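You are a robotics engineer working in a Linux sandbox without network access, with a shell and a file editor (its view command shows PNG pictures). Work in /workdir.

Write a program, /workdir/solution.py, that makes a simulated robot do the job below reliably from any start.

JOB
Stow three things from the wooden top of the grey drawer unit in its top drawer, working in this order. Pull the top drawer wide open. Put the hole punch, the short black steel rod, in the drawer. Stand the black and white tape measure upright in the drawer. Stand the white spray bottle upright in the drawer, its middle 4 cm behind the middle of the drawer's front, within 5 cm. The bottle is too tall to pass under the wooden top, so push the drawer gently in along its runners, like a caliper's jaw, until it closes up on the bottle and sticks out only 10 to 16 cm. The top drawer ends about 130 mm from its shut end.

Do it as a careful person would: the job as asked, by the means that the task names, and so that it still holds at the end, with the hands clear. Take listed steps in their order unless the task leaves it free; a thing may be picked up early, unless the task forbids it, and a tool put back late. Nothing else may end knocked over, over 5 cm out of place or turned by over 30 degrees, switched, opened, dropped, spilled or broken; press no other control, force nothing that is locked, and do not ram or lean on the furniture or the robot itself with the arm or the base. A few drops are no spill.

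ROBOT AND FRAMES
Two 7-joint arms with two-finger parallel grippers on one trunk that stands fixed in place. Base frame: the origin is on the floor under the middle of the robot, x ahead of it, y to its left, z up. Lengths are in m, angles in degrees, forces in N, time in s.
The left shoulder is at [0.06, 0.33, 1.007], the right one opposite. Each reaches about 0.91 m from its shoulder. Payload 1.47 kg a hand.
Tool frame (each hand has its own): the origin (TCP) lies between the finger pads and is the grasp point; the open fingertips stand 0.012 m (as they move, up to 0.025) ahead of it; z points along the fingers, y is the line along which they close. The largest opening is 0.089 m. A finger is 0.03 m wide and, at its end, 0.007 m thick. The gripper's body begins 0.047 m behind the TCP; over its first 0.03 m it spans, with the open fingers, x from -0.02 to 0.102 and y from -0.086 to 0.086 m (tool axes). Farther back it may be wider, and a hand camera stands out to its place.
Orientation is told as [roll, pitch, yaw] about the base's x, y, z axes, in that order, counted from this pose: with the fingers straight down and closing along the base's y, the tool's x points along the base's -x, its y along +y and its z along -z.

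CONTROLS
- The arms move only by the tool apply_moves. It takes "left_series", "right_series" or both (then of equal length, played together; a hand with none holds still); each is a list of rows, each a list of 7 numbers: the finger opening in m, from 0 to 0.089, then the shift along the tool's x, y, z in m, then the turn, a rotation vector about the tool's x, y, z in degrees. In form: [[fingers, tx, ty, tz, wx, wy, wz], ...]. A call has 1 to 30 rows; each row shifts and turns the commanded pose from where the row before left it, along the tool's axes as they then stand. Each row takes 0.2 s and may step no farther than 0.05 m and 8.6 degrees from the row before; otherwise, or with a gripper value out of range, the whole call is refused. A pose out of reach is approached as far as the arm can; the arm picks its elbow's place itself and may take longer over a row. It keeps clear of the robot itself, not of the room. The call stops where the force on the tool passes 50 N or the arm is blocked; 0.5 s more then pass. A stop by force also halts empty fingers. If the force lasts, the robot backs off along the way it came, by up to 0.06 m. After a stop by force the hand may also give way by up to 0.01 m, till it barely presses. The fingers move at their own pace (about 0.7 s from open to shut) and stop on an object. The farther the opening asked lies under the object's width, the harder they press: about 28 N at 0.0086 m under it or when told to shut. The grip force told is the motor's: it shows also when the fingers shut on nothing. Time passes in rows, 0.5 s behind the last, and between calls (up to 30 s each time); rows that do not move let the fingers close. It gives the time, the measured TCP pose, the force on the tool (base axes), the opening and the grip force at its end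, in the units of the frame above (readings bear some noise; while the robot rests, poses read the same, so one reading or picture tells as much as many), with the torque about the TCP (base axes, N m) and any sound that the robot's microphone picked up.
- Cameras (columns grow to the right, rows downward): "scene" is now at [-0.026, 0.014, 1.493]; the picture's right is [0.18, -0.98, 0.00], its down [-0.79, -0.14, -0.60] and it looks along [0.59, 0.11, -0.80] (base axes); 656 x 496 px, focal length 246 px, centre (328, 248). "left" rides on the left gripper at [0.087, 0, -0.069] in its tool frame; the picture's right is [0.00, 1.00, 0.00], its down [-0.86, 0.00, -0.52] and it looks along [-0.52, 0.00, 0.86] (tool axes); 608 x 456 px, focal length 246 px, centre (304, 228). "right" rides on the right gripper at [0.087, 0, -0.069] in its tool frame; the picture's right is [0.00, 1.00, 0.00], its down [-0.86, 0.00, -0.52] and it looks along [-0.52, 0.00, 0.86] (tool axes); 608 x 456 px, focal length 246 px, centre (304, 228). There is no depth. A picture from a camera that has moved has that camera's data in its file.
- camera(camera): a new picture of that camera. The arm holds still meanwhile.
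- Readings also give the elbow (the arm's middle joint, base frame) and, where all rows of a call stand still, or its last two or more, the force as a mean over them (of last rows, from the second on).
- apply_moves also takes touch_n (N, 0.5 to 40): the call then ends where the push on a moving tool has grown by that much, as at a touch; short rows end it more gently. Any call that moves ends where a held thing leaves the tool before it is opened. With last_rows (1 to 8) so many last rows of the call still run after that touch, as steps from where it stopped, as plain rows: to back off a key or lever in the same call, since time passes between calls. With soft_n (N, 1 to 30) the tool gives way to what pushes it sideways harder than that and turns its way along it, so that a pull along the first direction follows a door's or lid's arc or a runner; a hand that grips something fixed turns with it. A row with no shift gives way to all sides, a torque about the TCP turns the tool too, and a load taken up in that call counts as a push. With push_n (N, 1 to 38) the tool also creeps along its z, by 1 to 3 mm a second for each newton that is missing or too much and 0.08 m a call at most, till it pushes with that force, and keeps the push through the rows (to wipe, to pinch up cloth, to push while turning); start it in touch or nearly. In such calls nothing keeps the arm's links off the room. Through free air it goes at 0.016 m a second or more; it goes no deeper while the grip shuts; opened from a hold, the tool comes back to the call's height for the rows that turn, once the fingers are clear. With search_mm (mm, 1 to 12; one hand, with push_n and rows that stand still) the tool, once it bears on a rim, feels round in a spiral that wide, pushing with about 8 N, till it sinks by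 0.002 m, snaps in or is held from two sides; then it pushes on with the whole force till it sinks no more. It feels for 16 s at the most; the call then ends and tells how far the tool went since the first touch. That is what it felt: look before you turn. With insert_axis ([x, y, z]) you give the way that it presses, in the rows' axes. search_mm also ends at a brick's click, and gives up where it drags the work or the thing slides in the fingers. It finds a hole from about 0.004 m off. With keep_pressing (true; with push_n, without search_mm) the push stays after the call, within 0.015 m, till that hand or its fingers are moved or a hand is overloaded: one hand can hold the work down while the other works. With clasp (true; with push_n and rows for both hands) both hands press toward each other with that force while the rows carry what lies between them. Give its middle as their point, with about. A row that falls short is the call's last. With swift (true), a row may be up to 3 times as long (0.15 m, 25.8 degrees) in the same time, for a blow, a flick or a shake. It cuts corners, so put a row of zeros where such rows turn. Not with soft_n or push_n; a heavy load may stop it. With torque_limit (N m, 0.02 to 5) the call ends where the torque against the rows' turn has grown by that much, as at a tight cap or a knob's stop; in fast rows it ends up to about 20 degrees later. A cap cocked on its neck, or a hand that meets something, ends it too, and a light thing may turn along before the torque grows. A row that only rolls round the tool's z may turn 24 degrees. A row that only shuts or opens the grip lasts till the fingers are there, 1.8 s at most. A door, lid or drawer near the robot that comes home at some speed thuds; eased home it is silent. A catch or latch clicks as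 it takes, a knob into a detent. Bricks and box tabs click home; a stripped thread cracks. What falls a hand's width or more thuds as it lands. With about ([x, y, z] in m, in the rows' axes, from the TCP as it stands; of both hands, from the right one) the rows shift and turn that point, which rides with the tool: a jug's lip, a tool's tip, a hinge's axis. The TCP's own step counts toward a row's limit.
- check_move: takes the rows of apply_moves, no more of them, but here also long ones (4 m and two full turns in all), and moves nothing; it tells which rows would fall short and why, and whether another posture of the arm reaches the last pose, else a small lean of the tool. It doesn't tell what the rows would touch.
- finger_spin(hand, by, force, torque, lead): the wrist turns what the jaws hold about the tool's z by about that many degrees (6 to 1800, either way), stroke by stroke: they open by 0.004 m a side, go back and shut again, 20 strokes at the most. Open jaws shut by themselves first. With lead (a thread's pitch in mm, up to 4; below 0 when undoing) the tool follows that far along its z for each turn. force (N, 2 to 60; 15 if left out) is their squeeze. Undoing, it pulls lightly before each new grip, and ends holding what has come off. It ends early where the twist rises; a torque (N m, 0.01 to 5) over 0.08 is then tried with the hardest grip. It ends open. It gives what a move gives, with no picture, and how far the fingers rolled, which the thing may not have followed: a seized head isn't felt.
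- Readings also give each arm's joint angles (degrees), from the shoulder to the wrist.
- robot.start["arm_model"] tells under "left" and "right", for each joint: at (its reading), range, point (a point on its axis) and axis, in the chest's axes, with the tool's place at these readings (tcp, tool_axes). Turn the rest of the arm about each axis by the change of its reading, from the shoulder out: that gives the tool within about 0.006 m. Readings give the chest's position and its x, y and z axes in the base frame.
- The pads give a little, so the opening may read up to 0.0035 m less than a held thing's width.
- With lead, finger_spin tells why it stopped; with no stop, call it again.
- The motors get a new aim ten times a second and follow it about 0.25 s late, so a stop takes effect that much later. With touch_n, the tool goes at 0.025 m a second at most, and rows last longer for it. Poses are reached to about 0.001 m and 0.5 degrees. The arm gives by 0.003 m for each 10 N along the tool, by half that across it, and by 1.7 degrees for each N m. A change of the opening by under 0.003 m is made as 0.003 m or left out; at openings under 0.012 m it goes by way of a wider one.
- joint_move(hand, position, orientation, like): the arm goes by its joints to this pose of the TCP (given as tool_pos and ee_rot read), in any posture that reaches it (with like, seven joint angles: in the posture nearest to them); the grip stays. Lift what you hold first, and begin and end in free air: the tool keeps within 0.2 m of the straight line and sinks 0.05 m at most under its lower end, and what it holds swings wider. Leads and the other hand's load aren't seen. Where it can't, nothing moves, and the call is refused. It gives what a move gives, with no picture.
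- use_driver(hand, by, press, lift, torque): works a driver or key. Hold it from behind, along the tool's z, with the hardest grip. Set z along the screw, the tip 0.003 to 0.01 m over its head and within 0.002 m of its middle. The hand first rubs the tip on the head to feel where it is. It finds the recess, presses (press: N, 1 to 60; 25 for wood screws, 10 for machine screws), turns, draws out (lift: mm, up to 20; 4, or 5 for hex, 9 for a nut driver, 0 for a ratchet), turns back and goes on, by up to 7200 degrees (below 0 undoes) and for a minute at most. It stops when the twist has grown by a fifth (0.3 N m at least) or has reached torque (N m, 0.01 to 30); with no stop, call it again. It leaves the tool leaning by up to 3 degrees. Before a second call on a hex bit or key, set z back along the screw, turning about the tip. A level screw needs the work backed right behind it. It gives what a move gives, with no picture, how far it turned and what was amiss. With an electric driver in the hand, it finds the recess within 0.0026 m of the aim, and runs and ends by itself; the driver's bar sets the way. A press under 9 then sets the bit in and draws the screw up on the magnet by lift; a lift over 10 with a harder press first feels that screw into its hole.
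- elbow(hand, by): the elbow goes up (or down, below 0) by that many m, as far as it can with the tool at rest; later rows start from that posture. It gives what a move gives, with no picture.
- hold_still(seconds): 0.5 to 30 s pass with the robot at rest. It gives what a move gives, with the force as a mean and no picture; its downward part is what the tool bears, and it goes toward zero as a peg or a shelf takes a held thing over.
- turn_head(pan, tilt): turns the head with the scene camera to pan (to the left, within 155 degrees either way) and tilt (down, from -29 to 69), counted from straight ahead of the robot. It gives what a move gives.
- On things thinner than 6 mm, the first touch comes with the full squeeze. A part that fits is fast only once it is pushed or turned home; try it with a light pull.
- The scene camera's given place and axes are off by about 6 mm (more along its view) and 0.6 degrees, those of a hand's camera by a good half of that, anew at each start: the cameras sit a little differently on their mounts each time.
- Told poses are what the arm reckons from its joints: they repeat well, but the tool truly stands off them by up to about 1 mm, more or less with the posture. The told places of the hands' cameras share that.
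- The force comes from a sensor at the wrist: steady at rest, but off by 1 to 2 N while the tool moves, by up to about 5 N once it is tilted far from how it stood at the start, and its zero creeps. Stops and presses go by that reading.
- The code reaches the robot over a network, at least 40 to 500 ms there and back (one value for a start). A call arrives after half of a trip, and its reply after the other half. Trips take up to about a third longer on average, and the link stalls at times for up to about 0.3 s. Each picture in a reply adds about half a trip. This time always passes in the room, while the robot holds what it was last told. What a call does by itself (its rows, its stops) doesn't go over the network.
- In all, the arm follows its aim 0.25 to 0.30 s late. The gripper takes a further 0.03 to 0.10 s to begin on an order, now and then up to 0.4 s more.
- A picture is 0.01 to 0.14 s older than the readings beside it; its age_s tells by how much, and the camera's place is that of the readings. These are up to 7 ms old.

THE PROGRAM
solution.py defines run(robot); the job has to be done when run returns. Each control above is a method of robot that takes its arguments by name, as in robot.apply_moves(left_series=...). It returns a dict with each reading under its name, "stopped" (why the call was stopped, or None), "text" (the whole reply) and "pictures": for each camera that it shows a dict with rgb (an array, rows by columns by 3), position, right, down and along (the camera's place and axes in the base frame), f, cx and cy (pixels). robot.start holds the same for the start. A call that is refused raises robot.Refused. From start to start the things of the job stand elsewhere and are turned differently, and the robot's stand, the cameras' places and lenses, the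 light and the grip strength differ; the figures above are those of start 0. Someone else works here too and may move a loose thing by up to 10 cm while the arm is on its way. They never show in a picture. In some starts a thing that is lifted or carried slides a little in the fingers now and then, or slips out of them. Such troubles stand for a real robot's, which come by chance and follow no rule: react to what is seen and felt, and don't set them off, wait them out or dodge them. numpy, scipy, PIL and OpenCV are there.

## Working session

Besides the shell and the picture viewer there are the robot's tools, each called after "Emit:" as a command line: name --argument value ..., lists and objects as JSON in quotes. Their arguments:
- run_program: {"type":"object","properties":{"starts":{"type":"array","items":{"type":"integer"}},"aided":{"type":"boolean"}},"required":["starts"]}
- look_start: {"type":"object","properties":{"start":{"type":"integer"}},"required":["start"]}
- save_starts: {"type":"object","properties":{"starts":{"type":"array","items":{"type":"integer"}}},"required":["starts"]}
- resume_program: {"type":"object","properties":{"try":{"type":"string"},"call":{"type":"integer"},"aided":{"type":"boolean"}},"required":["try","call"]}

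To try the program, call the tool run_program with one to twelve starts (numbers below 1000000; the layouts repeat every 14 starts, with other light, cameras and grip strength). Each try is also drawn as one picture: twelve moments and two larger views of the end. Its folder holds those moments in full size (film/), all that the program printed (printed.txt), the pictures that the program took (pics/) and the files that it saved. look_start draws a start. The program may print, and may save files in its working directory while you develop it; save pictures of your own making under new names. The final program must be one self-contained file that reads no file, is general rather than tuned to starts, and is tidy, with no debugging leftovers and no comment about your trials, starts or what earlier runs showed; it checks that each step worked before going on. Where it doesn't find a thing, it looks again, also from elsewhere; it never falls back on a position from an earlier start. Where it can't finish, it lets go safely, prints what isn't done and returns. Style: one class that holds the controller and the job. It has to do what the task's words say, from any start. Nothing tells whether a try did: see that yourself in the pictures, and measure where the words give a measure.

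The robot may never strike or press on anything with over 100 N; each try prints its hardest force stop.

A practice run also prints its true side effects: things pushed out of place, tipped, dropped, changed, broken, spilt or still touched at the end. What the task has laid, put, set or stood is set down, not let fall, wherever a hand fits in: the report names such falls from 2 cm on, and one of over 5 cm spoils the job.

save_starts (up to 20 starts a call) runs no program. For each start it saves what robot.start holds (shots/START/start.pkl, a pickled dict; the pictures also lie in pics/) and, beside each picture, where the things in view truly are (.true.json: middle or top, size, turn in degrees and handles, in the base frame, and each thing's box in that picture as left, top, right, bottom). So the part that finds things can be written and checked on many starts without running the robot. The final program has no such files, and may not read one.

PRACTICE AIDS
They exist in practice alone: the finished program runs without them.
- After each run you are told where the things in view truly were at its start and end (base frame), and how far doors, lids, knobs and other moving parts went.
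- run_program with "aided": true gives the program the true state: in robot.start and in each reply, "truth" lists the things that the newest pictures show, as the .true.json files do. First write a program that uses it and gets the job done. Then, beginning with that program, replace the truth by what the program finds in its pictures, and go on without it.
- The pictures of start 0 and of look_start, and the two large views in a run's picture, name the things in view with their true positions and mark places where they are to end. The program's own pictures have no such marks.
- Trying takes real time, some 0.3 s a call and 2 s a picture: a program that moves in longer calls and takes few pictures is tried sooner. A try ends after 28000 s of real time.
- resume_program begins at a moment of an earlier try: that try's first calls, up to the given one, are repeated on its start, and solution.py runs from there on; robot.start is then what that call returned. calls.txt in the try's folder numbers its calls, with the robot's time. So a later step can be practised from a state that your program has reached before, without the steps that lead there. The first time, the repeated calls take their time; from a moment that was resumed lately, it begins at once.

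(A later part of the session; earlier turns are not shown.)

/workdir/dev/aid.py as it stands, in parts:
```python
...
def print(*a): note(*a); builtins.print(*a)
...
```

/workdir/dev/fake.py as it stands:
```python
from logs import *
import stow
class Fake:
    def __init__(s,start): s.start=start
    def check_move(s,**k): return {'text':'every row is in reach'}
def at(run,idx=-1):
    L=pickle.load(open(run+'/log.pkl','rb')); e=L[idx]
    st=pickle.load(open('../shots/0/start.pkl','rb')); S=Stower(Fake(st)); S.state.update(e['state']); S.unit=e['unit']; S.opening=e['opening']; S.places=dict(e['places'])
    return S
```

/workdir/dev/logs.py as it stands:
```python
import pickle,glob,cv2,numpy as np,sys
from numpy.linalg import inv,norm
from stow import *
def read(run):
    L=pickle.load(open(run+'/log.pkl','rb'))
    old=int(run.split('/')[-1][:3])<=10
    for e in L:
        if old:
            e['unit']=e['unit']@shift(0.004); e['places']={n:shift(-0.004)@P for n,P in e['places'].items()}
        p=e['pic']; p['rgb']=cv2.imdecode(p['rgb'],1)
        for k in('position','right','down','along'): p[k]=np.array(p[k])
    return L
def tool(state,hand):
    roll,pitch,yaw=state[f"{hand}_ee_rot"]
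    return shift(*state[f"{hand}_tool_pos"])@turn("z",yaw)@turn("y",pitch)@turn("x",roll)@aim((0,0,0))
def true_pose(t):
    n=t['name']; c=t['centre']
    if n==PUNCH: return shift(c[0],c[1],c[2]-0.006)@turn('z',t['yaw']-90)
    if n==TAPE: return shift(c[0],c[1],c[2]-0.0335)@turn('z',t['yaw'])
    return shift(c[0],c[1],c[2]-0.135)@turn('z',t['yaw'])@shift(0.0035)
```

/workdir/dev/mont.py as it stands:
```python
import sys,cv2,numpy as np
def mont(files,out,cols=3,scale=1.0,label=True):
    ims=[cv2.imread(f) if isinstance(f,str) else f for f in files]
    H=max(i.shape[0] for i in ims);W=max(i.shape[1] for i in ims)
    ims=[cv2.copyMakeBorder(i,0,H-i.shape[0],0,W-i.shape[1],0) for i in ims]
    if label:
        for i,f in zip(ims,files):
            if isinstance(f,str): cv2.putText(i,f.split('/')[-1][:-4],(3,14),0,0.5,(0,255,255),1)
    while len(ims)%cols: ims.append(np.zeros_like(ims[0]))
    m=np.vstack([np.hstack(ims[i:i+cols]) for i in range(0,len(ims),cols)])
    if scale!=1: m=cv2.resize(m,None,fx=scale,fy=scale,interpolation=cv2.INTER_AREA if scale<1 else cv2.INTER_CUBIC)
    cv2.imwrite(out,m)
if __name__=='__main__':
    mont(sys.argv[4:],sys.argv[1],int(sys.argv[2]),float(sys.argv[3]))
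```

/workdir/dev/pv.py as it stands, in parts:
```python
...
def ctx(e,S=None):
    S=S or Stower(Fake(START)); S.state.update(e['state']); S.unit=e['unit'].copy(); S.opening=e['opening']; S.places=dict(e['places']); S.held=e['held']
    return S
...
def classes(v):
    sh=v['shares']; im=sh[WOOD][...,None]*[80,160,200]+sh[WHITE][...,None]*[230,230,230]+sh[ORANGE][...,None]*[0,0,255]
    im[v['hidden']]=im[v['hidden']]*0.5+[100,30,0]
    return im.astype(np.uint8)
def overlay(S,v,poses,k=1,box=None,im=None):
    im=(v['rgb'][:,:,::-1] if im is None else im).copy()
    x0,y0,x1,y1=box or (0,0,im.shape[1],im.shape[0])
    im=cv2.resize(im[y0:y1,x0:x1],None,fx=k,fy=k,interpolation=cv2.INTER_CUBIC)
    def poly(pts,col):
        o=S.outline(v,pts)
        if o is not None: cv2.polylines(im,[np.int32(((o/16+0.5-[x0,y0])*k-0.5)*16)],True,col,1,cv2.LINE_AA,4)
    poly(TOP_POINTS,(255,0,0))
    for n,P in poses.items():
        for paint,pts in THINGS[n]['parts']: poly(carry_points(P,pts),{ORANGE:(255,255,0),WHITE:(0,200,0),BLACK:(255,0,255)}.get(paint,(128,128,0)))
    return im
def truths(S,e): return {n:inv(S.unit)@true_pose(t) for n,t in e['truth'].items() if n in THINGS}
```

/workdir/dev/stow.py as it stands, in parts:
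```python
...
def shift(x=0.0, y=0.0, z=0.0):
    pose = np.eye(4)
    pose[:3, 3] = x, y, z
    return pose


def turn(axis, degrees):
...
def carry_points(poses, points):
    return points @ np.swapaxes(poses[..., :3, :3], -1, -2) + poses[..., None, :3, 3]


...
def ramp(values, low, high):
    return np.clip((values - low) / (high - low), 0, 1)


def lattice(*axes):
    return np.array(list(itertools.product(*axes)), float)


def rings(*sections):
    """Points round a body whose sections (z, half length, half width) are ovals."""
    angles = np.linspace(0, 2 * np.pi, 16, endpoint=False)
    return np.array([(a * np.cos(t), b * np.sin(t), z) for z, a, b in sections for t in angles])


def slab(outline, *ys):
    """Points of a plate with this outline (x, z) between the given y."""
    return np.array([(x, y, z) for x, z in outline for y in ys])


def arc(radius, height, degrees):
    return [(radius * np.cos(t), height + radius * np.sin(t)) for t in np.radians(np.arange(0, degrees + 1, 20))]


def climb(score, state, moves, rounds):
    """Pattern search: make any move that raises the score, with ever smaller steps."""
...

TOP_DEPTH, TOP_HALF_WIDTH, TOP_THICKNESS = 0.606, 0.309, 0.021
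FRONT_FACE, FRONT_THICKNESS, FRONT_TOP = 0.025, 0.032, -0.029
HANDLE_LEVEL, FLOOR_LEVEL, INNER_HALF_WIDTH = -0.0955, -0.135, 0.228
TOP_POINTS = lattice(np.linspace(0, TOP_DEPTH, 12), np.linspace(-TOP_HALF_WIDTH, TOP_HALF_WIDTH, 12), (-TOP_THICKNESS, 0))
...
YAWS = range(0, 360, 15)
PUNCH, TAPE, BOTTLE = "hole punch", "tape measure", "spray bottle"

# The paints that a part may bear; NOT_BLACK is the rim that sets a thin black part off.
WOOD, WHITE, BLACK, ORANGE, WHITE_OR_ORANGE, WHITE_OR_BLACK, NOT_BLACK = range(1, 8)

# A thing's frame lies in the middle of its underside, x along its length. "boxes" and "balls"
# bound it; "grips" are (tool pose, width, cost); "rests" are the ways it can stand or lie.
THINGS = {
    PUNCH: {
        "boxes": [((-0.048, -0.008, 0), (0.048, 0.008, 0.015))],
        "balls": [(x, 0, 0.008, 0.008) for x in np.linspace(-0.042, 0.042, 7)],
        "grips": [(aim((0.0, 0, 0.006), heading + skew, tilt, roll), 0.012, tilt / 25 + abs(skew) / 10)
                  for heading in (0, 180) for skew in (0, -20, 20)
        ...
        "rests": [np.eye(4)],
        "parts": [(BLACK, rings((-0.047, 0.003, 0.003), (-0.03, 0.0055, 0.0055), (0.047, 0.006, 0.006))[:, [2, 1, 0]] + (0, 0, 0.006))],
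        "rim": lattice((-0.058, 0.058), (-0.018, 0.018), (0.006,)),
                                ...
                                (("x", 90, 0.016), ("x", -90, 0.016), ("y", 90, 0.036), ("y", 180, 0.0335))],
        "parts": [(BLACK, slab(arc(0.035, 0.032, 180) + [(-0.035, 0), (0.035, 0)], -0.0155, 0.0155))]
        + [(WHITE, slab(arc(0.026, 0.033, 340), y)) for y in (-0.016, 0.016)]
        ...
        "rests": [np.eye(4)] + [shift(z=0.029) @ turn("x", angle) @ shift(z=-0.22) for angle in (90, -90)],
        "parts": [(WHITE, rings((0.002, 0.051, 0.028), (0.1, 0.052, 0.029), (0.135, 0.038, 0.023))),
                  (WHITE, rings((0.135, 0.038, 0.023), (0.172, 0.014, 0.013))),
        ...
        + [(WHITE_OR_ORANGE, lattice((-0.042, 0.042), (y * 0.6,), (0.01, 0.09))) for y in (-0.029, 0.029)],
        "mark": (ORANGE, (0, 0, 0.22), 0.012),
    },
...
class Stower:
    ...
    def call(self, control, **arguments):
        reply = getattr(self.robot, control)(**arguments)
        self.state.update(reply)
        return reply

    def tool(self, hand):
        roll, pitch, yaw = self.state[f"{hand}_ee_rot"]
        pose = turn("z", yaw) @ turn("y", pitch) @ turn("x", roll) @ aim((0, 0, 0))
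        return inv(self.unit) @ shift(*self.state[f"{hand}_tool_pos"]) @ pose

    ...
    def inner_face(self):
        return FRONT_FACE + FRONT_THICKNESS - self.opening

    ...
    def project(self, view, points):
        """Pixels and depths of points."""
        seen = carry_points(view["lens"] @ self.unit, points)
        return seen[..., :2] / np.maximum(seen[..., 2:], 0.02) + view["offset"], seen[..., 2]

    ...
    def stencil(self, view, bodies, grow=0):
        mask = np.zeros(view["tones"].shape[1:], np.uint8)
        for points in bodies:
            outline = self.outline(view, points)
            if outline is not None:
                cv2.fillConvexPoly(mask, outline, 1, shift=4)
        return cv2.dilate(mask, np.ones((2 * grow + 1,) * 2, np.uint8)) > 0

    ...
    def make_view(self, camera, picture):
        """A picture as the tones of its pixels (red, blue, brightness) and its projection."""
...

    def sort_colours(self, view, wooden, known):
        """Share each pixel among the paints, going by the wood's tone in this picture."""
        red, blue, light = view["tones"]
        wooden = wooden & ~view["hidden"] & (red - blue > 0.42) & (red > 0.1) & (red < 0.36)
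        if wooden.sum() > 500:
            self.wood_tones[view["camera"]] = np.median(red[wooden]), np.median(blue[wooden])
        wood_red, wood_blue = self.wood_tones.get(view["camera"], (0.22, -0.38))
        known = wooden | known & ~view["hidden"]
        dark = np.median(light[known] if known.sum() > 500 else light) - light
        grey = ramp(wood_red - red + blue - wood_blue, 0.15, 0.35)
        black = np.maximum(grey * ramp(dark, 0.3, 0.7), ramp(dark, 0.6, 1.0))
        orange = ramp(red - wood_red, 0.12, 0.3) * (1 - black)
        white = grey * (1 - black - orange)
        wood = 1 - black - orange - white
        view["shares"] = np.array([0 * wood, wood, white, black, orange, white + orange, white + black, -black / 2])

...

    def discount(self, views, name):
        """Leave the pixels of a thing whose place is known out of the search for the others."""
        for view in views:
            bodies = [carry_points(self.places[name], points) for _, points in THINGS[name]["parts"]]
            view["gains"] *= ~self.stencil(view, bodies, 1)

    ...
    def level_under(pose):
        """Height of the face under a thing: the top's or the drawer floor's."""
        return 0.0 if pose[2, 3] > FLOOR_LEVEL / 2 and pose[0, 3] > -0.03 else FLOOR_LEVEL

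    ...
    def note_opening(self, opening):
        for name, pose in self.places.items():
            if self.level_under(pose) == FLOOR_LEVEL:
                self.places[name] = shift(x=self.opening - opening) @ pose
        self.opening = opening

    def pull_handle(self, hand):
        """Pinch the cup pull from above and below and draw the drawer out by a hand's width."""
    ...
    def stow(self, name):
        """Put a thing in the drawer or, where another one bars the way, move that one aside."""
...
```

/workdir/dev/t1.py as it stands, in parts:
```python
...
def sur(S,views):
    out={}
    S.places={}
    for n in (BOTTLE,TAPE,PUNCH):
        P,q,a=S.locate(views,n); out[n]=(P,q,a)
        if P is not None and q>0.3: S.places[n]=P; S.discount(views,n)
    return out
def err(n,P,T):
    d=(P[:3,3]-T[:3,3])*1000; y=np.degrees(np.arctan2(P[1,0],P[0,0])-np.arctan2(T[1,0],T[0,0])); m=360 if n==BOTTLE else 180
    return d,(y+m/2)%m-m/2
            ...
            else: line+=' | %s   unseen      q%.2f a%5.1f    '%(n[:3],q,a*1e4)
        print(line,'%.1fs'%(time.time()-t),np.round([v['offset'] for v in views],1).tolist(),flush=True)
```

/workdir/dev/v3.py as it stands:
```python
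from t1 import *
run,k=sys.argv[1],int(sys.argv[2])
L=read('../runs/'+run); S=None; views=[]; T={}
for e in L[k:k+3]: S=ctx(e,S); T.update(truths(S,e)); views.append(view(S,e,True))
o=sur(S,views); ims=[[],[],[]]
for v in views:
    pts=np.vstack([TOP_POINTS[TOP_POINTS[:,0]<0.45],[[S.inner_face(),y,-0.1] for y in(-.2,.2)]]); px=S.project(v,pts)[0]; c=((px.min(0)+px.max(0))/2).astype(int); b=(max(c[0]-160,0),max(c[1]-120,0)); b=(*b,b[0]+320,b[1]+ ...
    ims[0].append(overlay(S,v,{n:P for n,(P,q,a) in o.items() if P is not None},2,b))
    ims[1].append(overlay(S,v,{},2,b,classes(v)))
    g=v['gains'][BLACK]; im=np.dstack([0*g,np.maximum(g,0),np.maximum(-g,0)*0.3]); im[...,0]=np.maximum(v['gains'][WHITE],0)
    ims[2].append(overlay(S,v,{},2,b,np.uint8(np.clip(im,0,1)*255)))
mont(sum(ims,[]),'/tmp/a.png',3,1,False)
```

View /tmp/a.png

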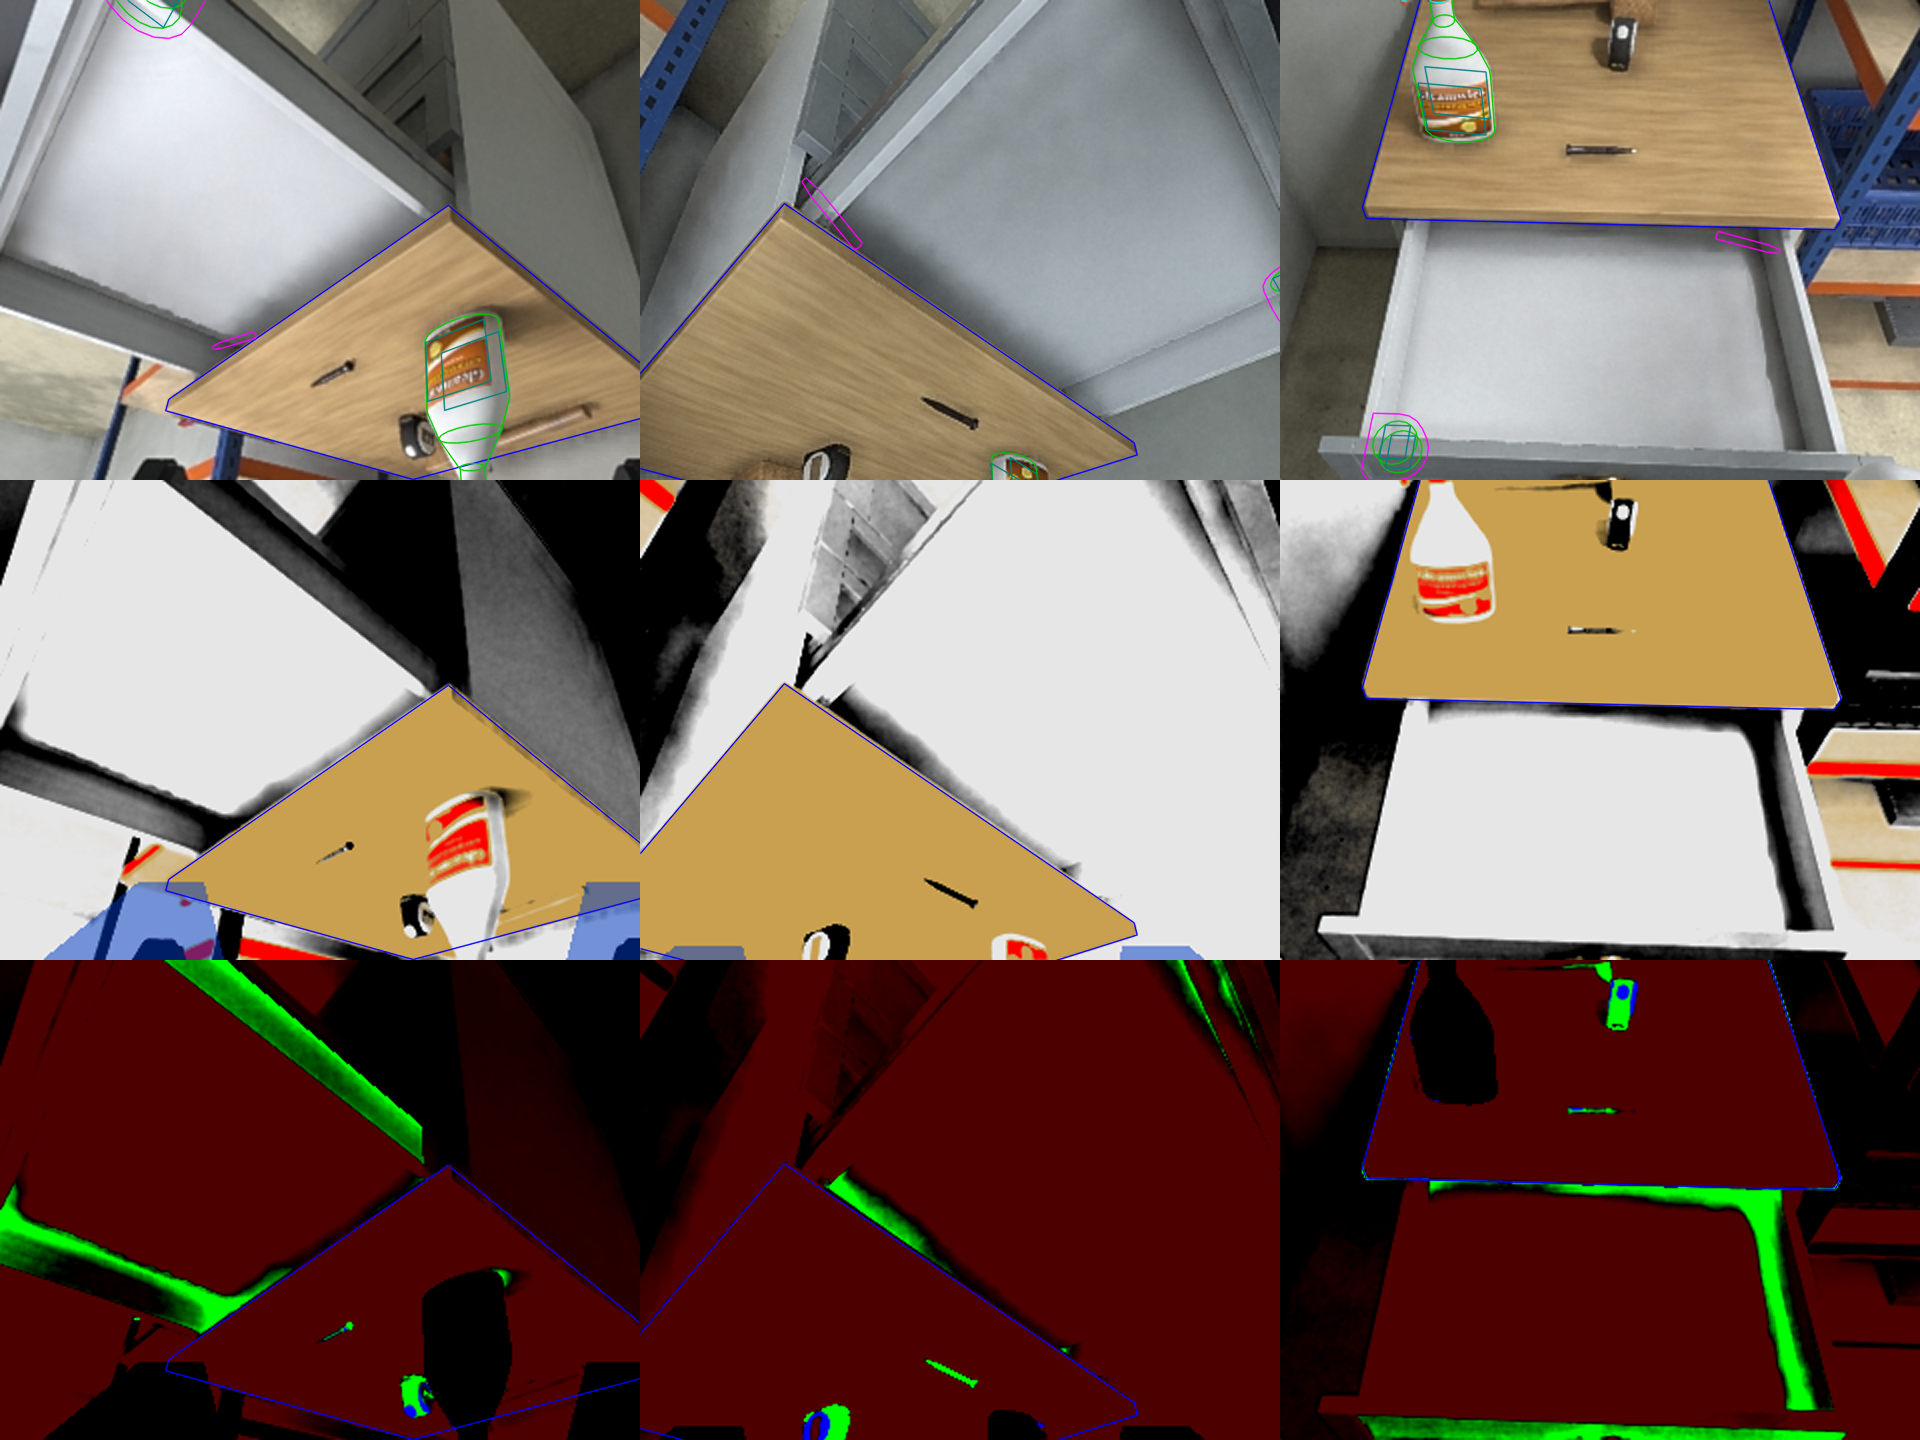

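```bash
cd /workdir/dev; python3 - <<'E'
s=open('stow.py').read()
def rep(a,b):
    global s
    assert s.count(a)==1,(s.count(a),a)
    s=s.replace(a,b)
def between(a,b,new):
    global s
    i=s.index(a); j=s.index(b,i); s=s[:i]+new+s[j:]
between("# The paints that a part may bear","# A thing's frame lies",'''# What a pixel counts for a part's paint, by what lies behind the part and by the pixel's colour
# (wood, white, black, orange). RIM is the bare margin that sets a black part off from a shadow.
WHITE, BLACK, THIN_BLACK, ORANGE, PRINTED, RIM = range(1, 7)
ROOM, TOP, DRAWER = range(3)
EVIDENCE = np.float32([
    [(0, 0, 0, 0), (-0.5, 0, -0.3, -0.5), (0, 0, 0, 0), (0, 0, 0, 0), (-1, -1, -1, 3), (0, 0, 0, 0), (0, 0, 0, 0)],
    [(0, 0, 0, 0), (-1, 1, 0.3, 0), (-1, 0.4, 1, -1), (-0.3, 0.7, 1, -1), (-1, -1, -1, 3), (-0.3, 1, 0.7, 1), (0, -0.4, -0.4, 0)],
    [(0, 0, 0, 0), (-0.5, 0, -0.5, 0), (-1, -0.7, 1, -1), (-1, -0.3, 1, -1), (-1, -1, -1, 3), (0, 0, 0, 1), (0, 0, -0.7, 0)]])

''')
between('        "parts": [(BLACK, rings((-0.047','    },\n    TAPE','''        "parts": [(THIN_BLACK, ROD * (1, 0.005, 0.005) + (0, 0, 0.006))],
        "margin": [(RIM, lattice((-0.065, 0.065), (-0.024, 0.024), (0.006,))), (0, ROD * (1.1, 0.011, 0.011) + (0, 0, 0.006))],
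        "mark": (THIN_BLACK, (0, 0, 0.006), 0.006),
''')
between('        "parts": [(BLACK, slab(arc','    },\n    BOTTLE','''        "parts": [(BLACK, CASE + (0, 0, 0.0335))] + [(WHITE, slab(arc(0.025, 0.033, 340), y)) for y in (-0.016, 0.016)]
        + [(PRINTED, slab(arc(0.019, 0.033, 340), y)) for y in (-0.017, 0.017)],
        "margin": [(RIM, CASE * (1.5, 2, 1.5) + (0, 0, 0.0335)), (0, CASE * (1.15, 1.3, 1.15) + (0, 0, 0.0335))],
        "mark": (BLACK, (0, 0, 0.0335), 0.02),
''')
between('        "parts": [(WHITE, rings((0.002','        "mark": (ORANGE','''        "parts": [(PRINTED, rings((0.002, 0.051, 0.028), (0.1, 0.052, 0.029))),
                  (WHITE, rings((0.1, 0.052, 0.029), (0.135, 0.038, 0.023))),
                  (WHITE, rings((0.135, 0.038, 0.023), (0.172, 0.014, 0.013))),
                  (WHITE, rings((0.172, 0.013, 0.013), (0.205, 0.013, 0.013))),
                  (ORANGE, rings((0.205, 0.0155, 0.0155), (0.225, 0.0155, 0.0155))),
                  (ORANGE, rings((0.225, 0.01, 0.01), (0.236, 0.01, 0.01))),
                  (WHITE, slab([(-0.044, 0.242), (-0.044, 0.268), (0.03, 0.269), (0.04, 0.24), (0, 0.236)], -0.013, 0.013)),
                  (ORANGE, lattice((-0.058, -0.044), (-0.009, 0.009), (0.246, 0.264))),
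                  (ORANGE, slab([(-0.046, 0.198), (-0.041, 0.198), (-0.028, 0.24), (-0.04, 0.242)], -0.006, 0.006))],
        "margin": [],
''')
rep("# A thing's frame lies",'''ROD = rings((-0.047, 0.6, 0.6), (-0.03, 1, 1), (0.047, 1, 1))[:, ::-1]
CASE = slab(arc(0.035, -0.0015, 180) + [(-0.035, -0.0335), (0.035, -0.0335)], -0.0155, 0.0155)

# A thing's frame lies''')
between("    def sort_colours","    def discount",'''    def sort_colours(self, view, top, drawer):
        """Share each pixel among wood, white, black and orange, going by the wood's own tone."""
        red, blue, light = view["tones"]
        wooden = top & ~view["hidden"] & (red - blue > 0.42) & (red > 0.1) & (red < 0.36)
        if wooden.sum() > 500:
            self.wood_tones[view["camera"]] = np.median(red[wooden]), np.median(blue[wooden])
        wood_red, wood_blue = self.wood_tones.get(view["camera"], (0.22, -0.38))
        floor = drawer & ~view["hidden"]
        dark = np.where(drawer, np.median(light[floor]) - 0.2 if floor.any() else 0,
                        np.median(light[wooden] if wooden.sum() > 500 else light)) - light
        grey = ramp(wood_red - red + blue - wood_blue, 0.15, 0.35)
        black = np.maximum(grey * ramp(dark, 0.3, 0.7), ramp(dark, 0.6, 1.0))
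        orange = ramp(red - wood_red, 0.12, 0.3) * (1 - black)
        white = grey * (1 - black - orange)
        view["colours"] = np.float32([1 - white - black - orange, white, black, orange]) * ~view["hidden"]

    def top_fit(self, view):
        """How much more of the top's outline is filled with wood than with anything else."""
        return (view["colours"][0][self.stencil(view, [TOP_POINTS]) & ~view["hidden"]] - 0.5).sum()

    def backdrops(self, view):
        """The pixels that show the top, and those that show the drawer's inside."""
        top = self.stencil(view, [TOP_POINTS])
        mouth = lattice(np.linspace(min(self.inner_face(), 0.1), 0.1, 12), np.linspace(-1, 1, 12) * INNER_HALF_WIDTH, (WALL_TOP,))
        return top, self.stencil(view, [mouth]) & ~top

    def look(self, camera, align=False):
        return self.prepare(self.make_view(camera, self.call("camera", camera=camera)["pictures"][camera]), align)

    def prepare(self, view, align):
        """Work out what each pixel counts for each paint; align first fits the picture to the top."""
        self.sort_colours(view, *self.backdrops(view))
        if align:
            moves = [lambda offset, size, axis=axis: offset + 2 * size * axis for axis in np.eye(2)]
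            view["offset"] = climb(lambda offset: self.top_fit({**view, "offset": offset}), np.zeros(2), moves, 2)[1]
        top, view["drawer"] = self.backdrops(view)
        view["gains"] = sum(np.tensordot(EVIDENCE[backdrop], view["colours"] * pixels, 1) for backdrop, pixels in
                            ((ROOM, ~top & ~view["drawer"]), (TOP, top), (DRAWER, view["drawer"])))
        return view

    def gains(self, view, name, pose):
        """Draw a thing at a pose; returns what each pixel in the drawing's box counts for it, in cm2."""
        thing = THINGS[name]
        parts = [(paint, carry_points(pose, points)) for paint, points in thing["margin"] + thing["parts"]]
        parts[len(thing["margin"]):] = sorted(parts[len(thing["margin"]):], key=lambda part: -norm(part[1].mean(axis=0) - view["eye"]))
        drawn = [(paint, outline) for paint, points in parts if (outline := self.outline(view, points)) is not None]
        if not drawn:
            return np.zeros(1)
        corners = np.vstack([outline for _, outline in drawn]) // 16
        (left, top), (right, bottom) = np.maximum(corners.min(axis=0), 0), np.maximum(corners.max(axis=0) + 2, 0)
        gains = view["gains"][:, top:bottom, left:right]
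        if not gains.size:
            return np.zeros(1)
        paints = np.zeros(gains.shape[1:], np.uint8)
        for paint, outline in drawn:
            cv2.fillConvexPoly(paints, np.int32(outline - (16 * left, 16 * top)), paint, shift=4)
        if name != BOTTLE and self.level_under(pose) == FLOOR_LEVEL:
            paints *= view["drawer"][top:bottom, left:right]
        return np.take_along_axis(gains, paints[None], 0) * view["pixel"][name] ** 2

    def support(self, views, name, pose):
        """How well the views bear a pose out; one in which the thing is covered counts little."""
        sums = np.array([self.gains(view, name, pose).sum() for view in views])
        return np.maximum(sums, 0.5 * sums).sum()

    def guesses(self, views, name):
        """Poses that put a thing's most telling part where the views show that part's paint."""
        paint, mark, radius = THINGS[name]["mark"]
        found = []
        for level, xs, width in ((0.0, (0, TOP_DEPTH - 0.1), TOP_HALF_WIDTH), (FLOOR_LEVEL, (self.inner_face(), 0.06), INNER_HALF_WIDTH)):
            grid = np.stack(np.meshgrid(np.arange(*xs, 0.004), np.arange(-width, width, 0.004), [level]), -1)[:, :, 0]
            for rest in THINGS[name]["rests"] if grid.size else []:
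                votes = np.zeros(grid.shape[:2], np.float32)
                for view in views:
                    pixels, depths = self.project(view, grid + carry_points(rest, np.array([mark]))[0])
                    gains = np.maximum(view["gains"][paint], 0) * (view["drawer"] if level and name != BOTTLE else 1)
                    votes += (depths > 0.05) * cv2.remap(gains, np.float32(pixels), None, cv2.INTER_LINEAR)
                votes = cv2.GaussianBlur(votes, (0, 0), radius / 0.004) - cv2.GaussianBlur(votes, (0, 0), radius / 0.002)
                peaks = (votes == cv2.dilate(votes, np.ones((9, 9), np.uint8))) & (votes > 0.04)
                for spot in grid[peaks][np.argsort(-votes[peaks])[:3]]:
                    found.append([shift(*spot) @ turn("z", yaw) @ rest for yaw in YAWS[::2]])
        return found

    def locate(self, views, name):
        """The pose at which the views show a thing best, and how sure that is from 0 to 1."""
        def score(pose):
            return self.support(views, name, pose)

        def spin(pose, size):
            centre = shift(*carry_points(pose, np.array([THINGS[name]["mark"][1]]))[0])
            return centre @ turn("z", 12 * size) @ inv(centre) @ pose

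        moves = [spin] + [lambda pose, size, axis=axis: shift(*0.008 * size * axis) @ pose for axis in np.eye(3)[:2]]
        seeds = sorted(((score(pose), k, pose) for k, poses in enumerate(self.guesses(views, name)) for pose in poses),
                       key=lambda seed: -seed[0])
        seeds = [pose for n, (_, k, pose) in enumerate(seeds) if sum(seed[1] == k for seed in seeds[:n]) < 2][:10]
        fits = [climb(score, pose, moves, 1) for pose in seeds + ([self.places[name]] if name in self.places else [])]
        fits = [climb(score, pose, moves, 3) for _, pose in sorted(fits, key=lambda fit: -fit[0])[:3]]
        if not fits:
            return None, 0.0, 0.0
        best, pose = max(fits, key=lambda fit: fit[0])
        gains = [self.gains(view, name, pose) for view in views]
        return pose, best / (sum(np.abs(gain).sum() for gain in gains) + 1), best / 1e4

''')
rep('''* view["pixel"][name] ** 2''','''* (100 * norm(pose[:3, 3] - view["eye"]) / view["f"]) ** 2''')
rep("HANDLE_LEVEL, FLOOR_LEVEL, INNER_HALF_WIDTH = -0.0955, -0.135, 0.228","HANDLE_LEVEL, FLOOR_LEVEL, WALL_TOP, INNER_HALF_WIDTH = -0.0955, -0.135, -0.04, 0.228")
rep('view["gains"] *= ~self.stencil(view, bodies, 1)','view["gains"] *= ~self.stencil(view, bodies, 2)')
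open('stow.py','w').write(s)
s=open('pv.py').read()
s=s.replace("sh=v['shares']; im=sh[WOOD][...,None]*[80,160,200]+sh[WHITE][...,None]*[230,230,230]+sh[ORANGE][...,None]*[0,0,255]","sh=v['colours']; im=sh[0][...,None]*[80,160,200]+sh[1][...,None]*[230,230,230]+sh[3][...,None]*[0,0,255]")
s=s.replace("    poly(TOP_POINTS,(255,0,0))\n","    poly(TOP_POINTS,(255,0,0)); poly(lattice(np.linspace(S.inner_face(),0.1,9),np.linspace(-1,1,9)*INNER_HALF_WIDTH,(WALL_TOP,)),(0,255,255))\n").replace("BLACK:(255,0,255)","BLACK:(255,0,255),THIN_BLACK:(255,0,255)")
open('pv.py','w').write(s)
s=open('t1.py').read()
s=s.replace("np.round([v['offset'] for v in views],1).tolist(),","").replace("if P is not None and q>0.3:","if P is not None and q>0.1:")
open('t1.py','w').write(s)
E
(python3 t1.py '010_start1*' '010_start2' > /tmp/o1 2>&1 & python3 t1.py '010_start[389]' > /tmp/o2 2>&1; wait); cat /tmp/o1 /tmp/o2 | cut -c1-220
```

```text
010_start10  0 o0.00 | sprt    8   0   -0° q0.76 a366.5     | tapt    8   1   -4° q0.65 a 83.8     | holt    4  10   -3° q0.38 a  5.9     2.0s
010_start10  3 o0.40 | sprt    7  -1   -2° q0.75 a354.9     | tapt    8  -2   -6° q0.66 a 84.3     | holt -395-250  -87° q0.60 a 20.9 BAD 2.5s
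010_start10 11 o0.40 | sprt    9   0    3° q0.75 a361.2     | tapt    9   2   -2° q0.66 a 83.2     | hold -190-380   84° q0.60 a 20.2 BAD 2.5s
010_start11  0 o0.00 | sprt    5  -1    0° q0.82 a432.8     | tapt    9   0   -2° q0.73 a 86.9     | holt    6  22    3° q0.41 a  5.1 BAD 2.4s
010_start11  3 o0.35 | sprt    3  -1    0° q0.83 a435.8     | tapt    5   0    0° q0.69 a 84.5     | holt -344-253   87° q0.69 a 23.2 BAD 2.5s
010_start11 11 o0.35 | sprt    2  -1    0° q0.82 a437.4     | tapt    5   0   -2° q0.72 a 86.3     | hold  160-367  -54° q0.32 a  9.0 BAD 2.6s
010_start12  0 o0.00 | sprt    6  -3   -2° q0.90 a574.5     | tapt    8   0    4° q0.73 a 90.7     | holt    4   0    0° q0.54 a  6.5     2.3s
010_start12  3 o0.35 | sprt    5  -2   -2° q0.89 a566.1     | tapt    7   1    6° q0.70 a 88.8     | holt -338-245  -90° q0.56 a 20.8 BAD 2.8s
010_start12 11 o0.35 | sprt    5  -2   -2° q0.90 a568.9     | tapt    7   1    6° q0.68 a 85.5     | hold -142-382   85° q0.57 a 21.4 BAD 2.9s
010_start12 19 o0.35 | sprt    5  -2   -2° q0.89 a571.0     | tapd  252-382  -21° q0.03 a  0.5 BAD | hold    4   7    2° q0.62 a 11.6     2.8s
010_start12 28 o0.35 | sprd    4  -1    2° q0.68 a120.9     | tapd    4   2    0° q0.42 a 39.4     | hold    2  14    2° q0.61 a 11.4 BAD 2.4s
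010_start12 31 o0.13 | sprd    6  -1    2° q0.82 a283.5     | tapd   12  -2   -6° q0.18 a  7.9     | hold  346-148  -78° q0.29 a  4.5 BAD 2.3s
010_start13  0 o0.00 | sprt    4  -2    4° q0.76 a325.0     | tapt    5  -3    1° q0.61 a 87.2     | holt    4   6    3° q0.41 a  6.6     2.3s
010_start13  3 o0.40 | sprt    5  -1    4° q0.75 a321.7     | tapt    3  -4   -5° q0.60 a 86.6     | holt  -49-237  -48° q0.34 a 10.6 BAD 2.3s
010_start13 11 o0.40 | sprt    5  -1    4° q0.76 a324.3     | tapt    4  -3   -2° q0.60 a 87.0     | hold  151-372  -48° q0.32 a 10.2 BAD 2.3s
010_start13 19 o0.40 | sprt    7  -1    5° q0.76 a324.8     | tapd   -1   0    2° q0.34 a 35.4     | hold  151-380  -56° q0.37 a 10.1 BAD 2.1s
010_start13 28 o0.40 | sprd    1  -1    2° q0.62 a108.5     | tapd   -2  -1    4° q0.38 a 40.2     | hold  150-368  -53° q0.31 a  8.3 BAD 2.2s
010_start13 31 o0.13 | sprd    4  -3    0° q0.78 a260.9     | tapd  -30 -54  -63° q0.14 a  5.3 BAD | hold  307-149  -89° q0.25 a  3.2 BAD 2.0s
010_start2  0 o0.00 | sprt    8  -2   -0° q0.73 a358.3     | tapt    8  -1    3° q0.60 a 66.5     | holt    8   4    3° q0.39 a  6.2     1.9s
010_start2  3 o0.40 | sprt    7  -1   -2° q0.73 a357.8     | tapt    3   3    4° q0.47 a 50.3 BAD | holt -408-249  -86° q0.54 a 16.2 BAD 2.1s
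010_start2 10 o0.40 | sprt    5   0   -0° q0.73 a354.7     | tapt   -0   2    2° q0.49 a 51.3 BAD | hold    0  14   -2° q0.44 a  8.5 BAD 2.0s
010_start2 17 o0.40 | sprt    7   0   -3° q0.73 a354.7     | tapt   -0   2    2° q0.49 a 51.8 BAD | hold    6   7   -1° q0.51 a 10.8     2.0s
010_start2 24 o0.40 | sprt    7  -1    0° q0.73 a354.8     | tapt   30 -12   -0° q0.44 a 50.8 BAD | hold   10   2    2° q0.71 a 17.9     2.1s
010_start2 31 o0.40 | sprt    8   0    0° q0.73 a355.6     | tapt   30 -11    1° q0.41 a 48.7 BAD | hold    9   1   -2° q0.69 a 18.6     2.2s
010_start2 39 o0.40 | sprt    8   0    2° q0.72 a349.7     | tapt   30 -11    1° q0.43 a 51.1 BAD | hold   11   1   -3° q0.66 a 17.7     2.0s
010_start2 47 o0.40 | sprt    7   0    2° q0.72 a349.5     | tapd -243-403   44° q0.47 a 27.4 BAD | hold    5   1   -3° q0.68 a 18.1     1.9s
010_start2 55 o0.40 | sprd    0  -4   -1° q0.65 a169.7     | tapd -253-402   42° q0.31 a 13.6 BAD | hold   16   5    0° q0.59 a 11.5 BAD 2.0s
010_start2 62 o0.40 | sprd   -2  -2    1° q0.64 a160.0     | tapd -248-403   44° q0.34 a 17.1 BAD | hold   11   1   -3° q0.64 a 12.0     2.0s
010_start2 70 o0.40 | sprd   -7  -9   -1° q0.50 a 88.3     | tapd -226-373  -76° q0.61 a 13.1 BAD | hold    7   1   -3° q0.64 a 16.3     1.9s
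010_start2 73 o0.13 | sprd    3  -1    2° q0.72 a243.2     | tapd  -71 -84   26° q0.05 a  1.1 BAD | hold -185 189   74° q0.59 a  2.1 BAD 1.9s
010_start3  0 o0.00 | sprt   10  -2   -4° q0.76 a385.8     | tapt   14   3    4° q0.67 a 72.8 BAD | holt    4   4    0° q0.49 a  8.2     2.3s
010_start3  3 o0.35 | sprt    6  -2   -9° q0.76 a385.4     | tapt    8   1    1° q0.65 a 71.1     | holt -343-248  -87° q0.48 a 18.5 BAD 2.2s
010_start3 11 o0.35 | sprt    6  -2   -6° q0.75 a382.5     | tapt    9   3    6° q0.68 a 72.5     | hold    2   3    3° q0.69 a 16.9     2.5s
010_start3 19 o0.35 | sprt    8  -2   -4° q0.76 a384.6     | tapd  164-416   27° q0.42 a 24.1 BAD | hold    2   3    3° q0.68 a 16.4     3.0s
010_start3 28 o0.35 | sprd    1  -7    1° q0.51 a 85.8     | tapd  145-373   -2° q0.37 a 16.2 BAD | hold    2   1    3° q0.65 a 13.6     1.9s
010_start3 31 o0.13 | sprd    3  -0    0° q0.75 a247.8     | tapd  -40-378   -3° q0.32 a  5.3 BAD | hold  346 118  -68° q0.41 a  6.6 BAD 2.2s
010_start8  0 o0.00 | sprt    7  -3   -4° q0.83 a487.9     | tapt    5  -1   10° q0.63 a 72.0     | holt    7  18    0° q0.28 a  4.0 BAD 2.4s
010_start8  3 o0.40 | sprt    5  -1    0° q0.84 a495.0     | tapt    4   0    2° q0.59 a 73.0     | holt  -56-258  -50° q0.40 a  8.8 BAD 3.3s
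010_start8 11 o0.40 | sprt    5  -1   -4° q0.84 a493.8     | tapt    3   1    2° q0.58 a 70.6     | hold  157-138  -88° q0.47 a  8.6 BAD 2.6s
010_start8 19 o0.40 | sprt    4  -1   -1° q0.84 a498.5     | tapd   24 -17    8° q0.15 a 15.1 BAD | hold  -17  19    2° q0.43 a  9.3 BAD 2.3s
010_start8 28 o0.40 | sprd    1   3   -2° q0.63 a106.8     | tapd    1   4   -6° q0.20 a 19.4     | hold  -19  20    2° q0.32 a  5.1 BAD 2.1s
010_start8 31 o0.13 | sprd    4  -1    4° q0.77 a259.9     | tapd  -93-118  -63° q0.16 a  4.1 BAD | hold  307 108   47° q0.19 a  2.1 BAD 2.1s
010_start9  0 o0.00 | sprt   12  10    0° q0.86 a319.8 BAD | tapt    7   2    6° q0.69 a 78.3     | holt    6   6    0° q0.55 a  9.9     2.5s
010_start9  3 o0.40 | sprt    8   6   -3° q0.86 a329.0     | tapt   21 -24    6° q0.61 a 67.1 BAD | holt -395-251   88° q0.66 a 22.5 BAD 2.5s
010_start9 11 o0.40 | sprt    6   6   -3° q0.86 a326.6     | tapt   22 -24    6° q0.61 a 68.3 BAD | hold -199-125  -72° q0.67 a 22.5 BAD 2.5s
010_start9 19 o0.40 | sprt    7   8    0° q0.86 a328.3     | tapd -214-437   -9° q0.50 a 28.4 BAD | hold    1  -2    0° q0.67 a 14.9     2.5s
010_start9 28 o0.40 | sprd   -2  -6   -2° q0.63 a117.4     | tapd -244-387   72° q0.68 a 14.0 BAD | hold    3   0    3° q0.60 a 12.4     2.1s
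010_start9 31 o0.13 | sprd    3  -2   -2° q0.80 a276.5     | tapd -244 -82  -57° q0.18 a  0.7 BAD | hold  299 114  -60° q0.22 a  3.1 BAD 2.2s
```

```bash
cd /workdir/dev; cat > s5.py <<'E'
from t1 import *
import collections
D=collections.defaultdict(list); O=collections.defaultdict(list)
for run in sorted(glob.glob('../runs/010_*'))+sorted(glob.glob('../runs/009_*')):
    L=read(run); S=None
    for e in L[3:6]:
        S=ctx(e,S); v=view(S,e,True); T=truths(S,e); O[e['cam']].append(v['offset'])
        for n,P in T.items():
            mv=[lambda o,s,a=a:o+1*s*a for a in np.eye(2)]
            b,o=climb(lambda o:S.gains({**v,'offset':o},n,P).sum(),v['offset'],mv,3)
            D[e['cam'],n].append([*o,*(o-v['offset'])])
for k in O: print(k,np.mean(O[k],0).round(2),np.std(O[k],0).round(2))
for k in sorted(D): print(k,np.median(D[k],0).round(2),np.std(D[k],0).round(2))
E
python3 s5.py
```

```text
left [-0.67 -0.8 ] [0.91 1.31]
right [ 0.   -1.03] [0.88 1.32]
scene [0.5  1.27] [2.61 2.26]
('left', 'hole punch') [ 0.88 -0.5   1.38  0.38] [1.43 1.19 1.29 0.9 ]
('left', 'spray bottle') [0.   1.38 1.   1.5 ] [1.4  1.47 0.91 1.45]
('left', 'tape measure') [0.75 0.25 1.25 1.62] [1.03 1.51 1.01 0.98]
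('right', 'hole punch') [0.5  0.25 0.5  1.25] [1.45 1.15 1.15 0.49]
('right', 'spray bottle') [-0.62 -0.25 -0.5   1.25] [0.99 1.44 0.68 0.72]
('right', 'tape measure') [-0.75  0.88 -0.5   2.  ] [1.04 1.34 0.62 0.66]
('scene', 'hole punch') [ 1.    1.62  0.5  -0.5 ] [2.42 2.15 1.01 0.67]
('scene', 'spray bottle') [ 1.75  0.5   0.25 -1.62] [2.87 2.53 0.99 0.79]
('scene', 'tape measure') [ 0.75  0.12 -0.5  -1.12] [2.34 2.31 0.68 1.09]
```

```bash
cd /workdir/dev; cat > s6.py <<'E'
from t1 import *
import stow
V=[]
for run in sorted(glob.glob('../runs/010_*'))+sorted(glob.glob('../runs/009_*')):
    L=read(run); S=None
    for e in L[3:6]:
        S=ctx(e); v=view(S,e,True); T=truths(S,e)
        mv=[lambda o,s,a=a:o+1*s*a for a in np.eye(2)]
        v['offset']=np.mean([climb(lambda o:S.gains({**v,'offset':o},n,P).sum(),v['offset'],mv,3)[1] for n,P in T.items() if n!=BOTTLE],0)
        V.append((S,v))
def sc(p,V):
    x0,x1,W,T,y=p
    stow.TOP_POINTS=lattice((x0,x1),(y-W,y+W),(-T,0))
    return sum(S.top_fit(v) for S,v in V)/len(V)
mv=[lambda p,s,i=i:p+np.eye(5)[i]*s*0.004 for i in range(5)]
for W in (V,V[0::3],V[1::3],V[2::3]): print(climb(lambda p:sc(p,W),np.array([0,0.606,0.309,0.021,0]),mv,3))
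E
python3 s6.py
```

```text
(np.float32(8233.668), array([-0.0025,  0.594 ,  0.308 ,  0.0225, -0.001 ]))
(np.float32(5967.6616), array([-0.005,  0.594,  0.309,  0.021,  0.   ]))
(np.float32(9396.373), array([-0.0045,  0.592 ,  0.303 ,  0.0215, -0.008 ]))
(np.float32(9436.093), array([-0.0055,  0.595 ,  0.307 ,  0.0175,  0.001 ]))
```

```bash
cd /workdir/dev; cat > s7.py <<'E'
from t1 import *
import stow,collections
D=collections.defaultdict(list); V=[]
for run in sorted(glob.glob('../runs/010_*'))+sorted(glob.glob('../runs/009_*')):
    L=read(run); S=None
    for e in L:
        if e['tag']!='INSPECT': continue
        S=ctx(e); T=truths(S,e); tl=S.tool(e['cam'])
        if not T: continue
        n=min(T,key=lambda n:norm(carry_points(T[n],np.array([THINGS[n]['mark'][1]]))[0]-tl[:3,3]))
        v=view(S,e,False)
        S.places=dict(T)
        for o in T:
            if o!=n: S.discount([v],o)
        mv=[lambda P,s:P@turn('z',8*s)]+[lambda P,s,a=a:shift(*0.004*s*a)@P for a in np.eye(3)[:2]]
        b,P=climb(lambda P:S.gains(v,n,P).sum(),T[n],mv,3); d,y=err(n,P,T[n]); g=S.gains(v,n,P)
        D[n,'d' if T[n][2,3]<-0.05 else 't'].append([d[0],d[1],y,b/np.abs(g).sum(),b])
        if n==PUNCH and T[n][2,3]>-0.05: V.append((S,v,d[0]))
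for k in sorted(D): print(k,len(D[k]),'med',np.median(D[k],0).round(2),'sd',np.std(D[k],0).round(2),'min',np.min(D[k],0).round(2),'max',np.max(D[k],0).round(2))
r=[]
for S,v,d in V:
    best=[]
    for x0 in np.arange(-0.012,0.012,0.001):
        stow.TOP_POINTS=lattice(np.linspace(x0,0.6,12),np.linspace(-.308,.308,12),(-0.021,0)); best.append(S.top_fit(v))
    r.append((np.argmax(best)-12,round(d,1)))
print(r,np.median(r,0))
E
python3 s7.py
```

```text
('hole punch', 'd') 16 med [0.25 0.   0.    nan 8.17] sd [2.17 2.23 2.03  nan 3.74] min [-1.5 -3.5 -5.   nan  0. ] max [6.  5.  2.  nan 9.7]
('hole punch', 't') 38 med [1.   3.   2.   0.98 7.92] sd [2.32 3.44 0.89 0.05 0.91] min [-3.   -2.5   0.    0.75  5.65] max [ 5.   12.    4.    1.    9.88]
('spray bottle', 'd') 6 med [-4.   -1.25  0.    0.86 84.19] sd [6.200e-01 1.800e+00 6.900e-01 4.000e-02 7.211e+01] min [-4.5  -4.5  -1.    0.81 50.23] max [ -3.     0.     1.     0.9  218.25]
('spray bottle', 't') 32 med [  0.    -1.     0.     0.88 186.31] sd [ 2.85  3.69  5.85  0.08 64.39] min [ -6.    -8.5  -21.     0.59 120.7 ] max [  8.     8.    12.     0.94 412.52]
('tape measure', 't') 34 med [ 0.5   2.5   0.5   0.97 35.14] sd [2.21 2.28 1.45 0.07 7.78] min [-4.   -3.   -1.    0.64 26.6 ] max [ 6.    6.    5.    1.   58.44]
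[(np.int64(0), np.float64(1.5)), (np.int64(0), np.float64(2.0)), (np.int64(0), np.float64(2.5)), (np.int64(4), np.float64(2.0)), (np.int64(4), np.float64(2.0)), (np.int64(6), np.float64(2.0)), (np.int64(2), np.float64(0.5)), (np.int64(3), np.float64(0.0)), (np.int64(11), np.float64(-0.5)), (np.int64(0), np.float64(0.5)), (np.int64(-1), np.float64(0.5)), (np.int64(-1), np.float64(0.0)), (np.int64(1), np.float64(5.0)), (np.int64(-1), np.float64(4.5)), (np.int64(-6), np.float64(4.5)), (np.int64(-2), np.float64(-1.5)), (np.int64(-2), np.float64(-2.0)), (np.int64(-2), np.float64(-2.0)), (np.int64(-3), np.float64(-2.0)), (np.int64(-3), np.float64(-2.5)), (np.int64(-4), np.float64(-2.5)), (np.int64(-3), np.float64(2.5)), (np.int64(-5), np.float64(3.0)), (np.int64(-11), np.float64(2.5)), (np.int64(0), np.float64(-3.0)), (np.int64(1), np.float64(-3.0)), (np.int64(1), np.float64(4.5)), (np.int64(-1), np.float64(4.5)), (np.int64(-2), np.float64(-1.0)), (np.int64(-2), np.float64(-2.0)), (np.int64(-3), np.float64(0.5)), (np.int64(-4), np.float64(2.0)), (np.int64(-3), np.float64(-1.0)), (np.int64(-3), np.float64(-1.5)), (np.int64(7), np.float64(3.0)), (np.int64(8), np.float64(2.0)), (np.int64(1), np.float64(2.0)), (np.int64(0), np.float64(2.0))] [-1.  1.]/workdir/dev/s7.py:17: RuntimeWarning: invalid value encountered in scalar divide
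  D[n,'d' if T[n][2,3]<-0.05 else 't'].append([d[0],d[1],y,b/np.abs(g).sum(),b])
```

```bash
cd /workdir/dev; python3 - <<'E'
s=open('stow.py').read()
def rep(a,b):
    global s
    assert s.count(a)==1,(s.count(a),a)
    s=s.replace(a,b)
rep("0.606, 0.309, 0.021","0.598, 0.308, 0.021"); rep("= 0.025, 0.032, -0.029","= 0.028, 0.032, -0.029")
rep("np.linspace(-1, 1, 12) * INNER_HALF_WIDTH, (WALL_TOP,))","np.linspace(-1, 1, 12) * INNER_HALF_WIDTH, (min(WALL_TOP, view[\"eye\"][2] - 0.05),))")
rep('''        sums = np.array([self.gains''','''        if self.level_under(pose) == FLOOR_LEVEL:
            x, y, _ = carry_points(pose, THINGS[name]["parts"][0][1]).T
            if x.min() < self.inner_face() - 0.008 or np.abs(y).max() > INNER_HALF_WIDTH + 0.004:
                return -np.inf
        sums = np.array([self.gains''')
open('stow.py','w').write(s)
s=open('logs.py').read().replace('0.004','0.001'); open('logs.py','w').write(s)
s=open('v3.py').read()
s=s.replace("run,k=sys.argv[1],int(sys.argv[2])","run,k=sys.argv[1],int(sys.argv[2])").replace("TOP_POINTS[TOP_POINTS[:,0]<0.45]","TOP_POINTS[TOP_POINTS[:,0]<float(sys.argv[3])]")
open('v3.py','w').write(s)
E
python3 v3.py 010_start9 19 0.01
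```

```text
(no output)
```

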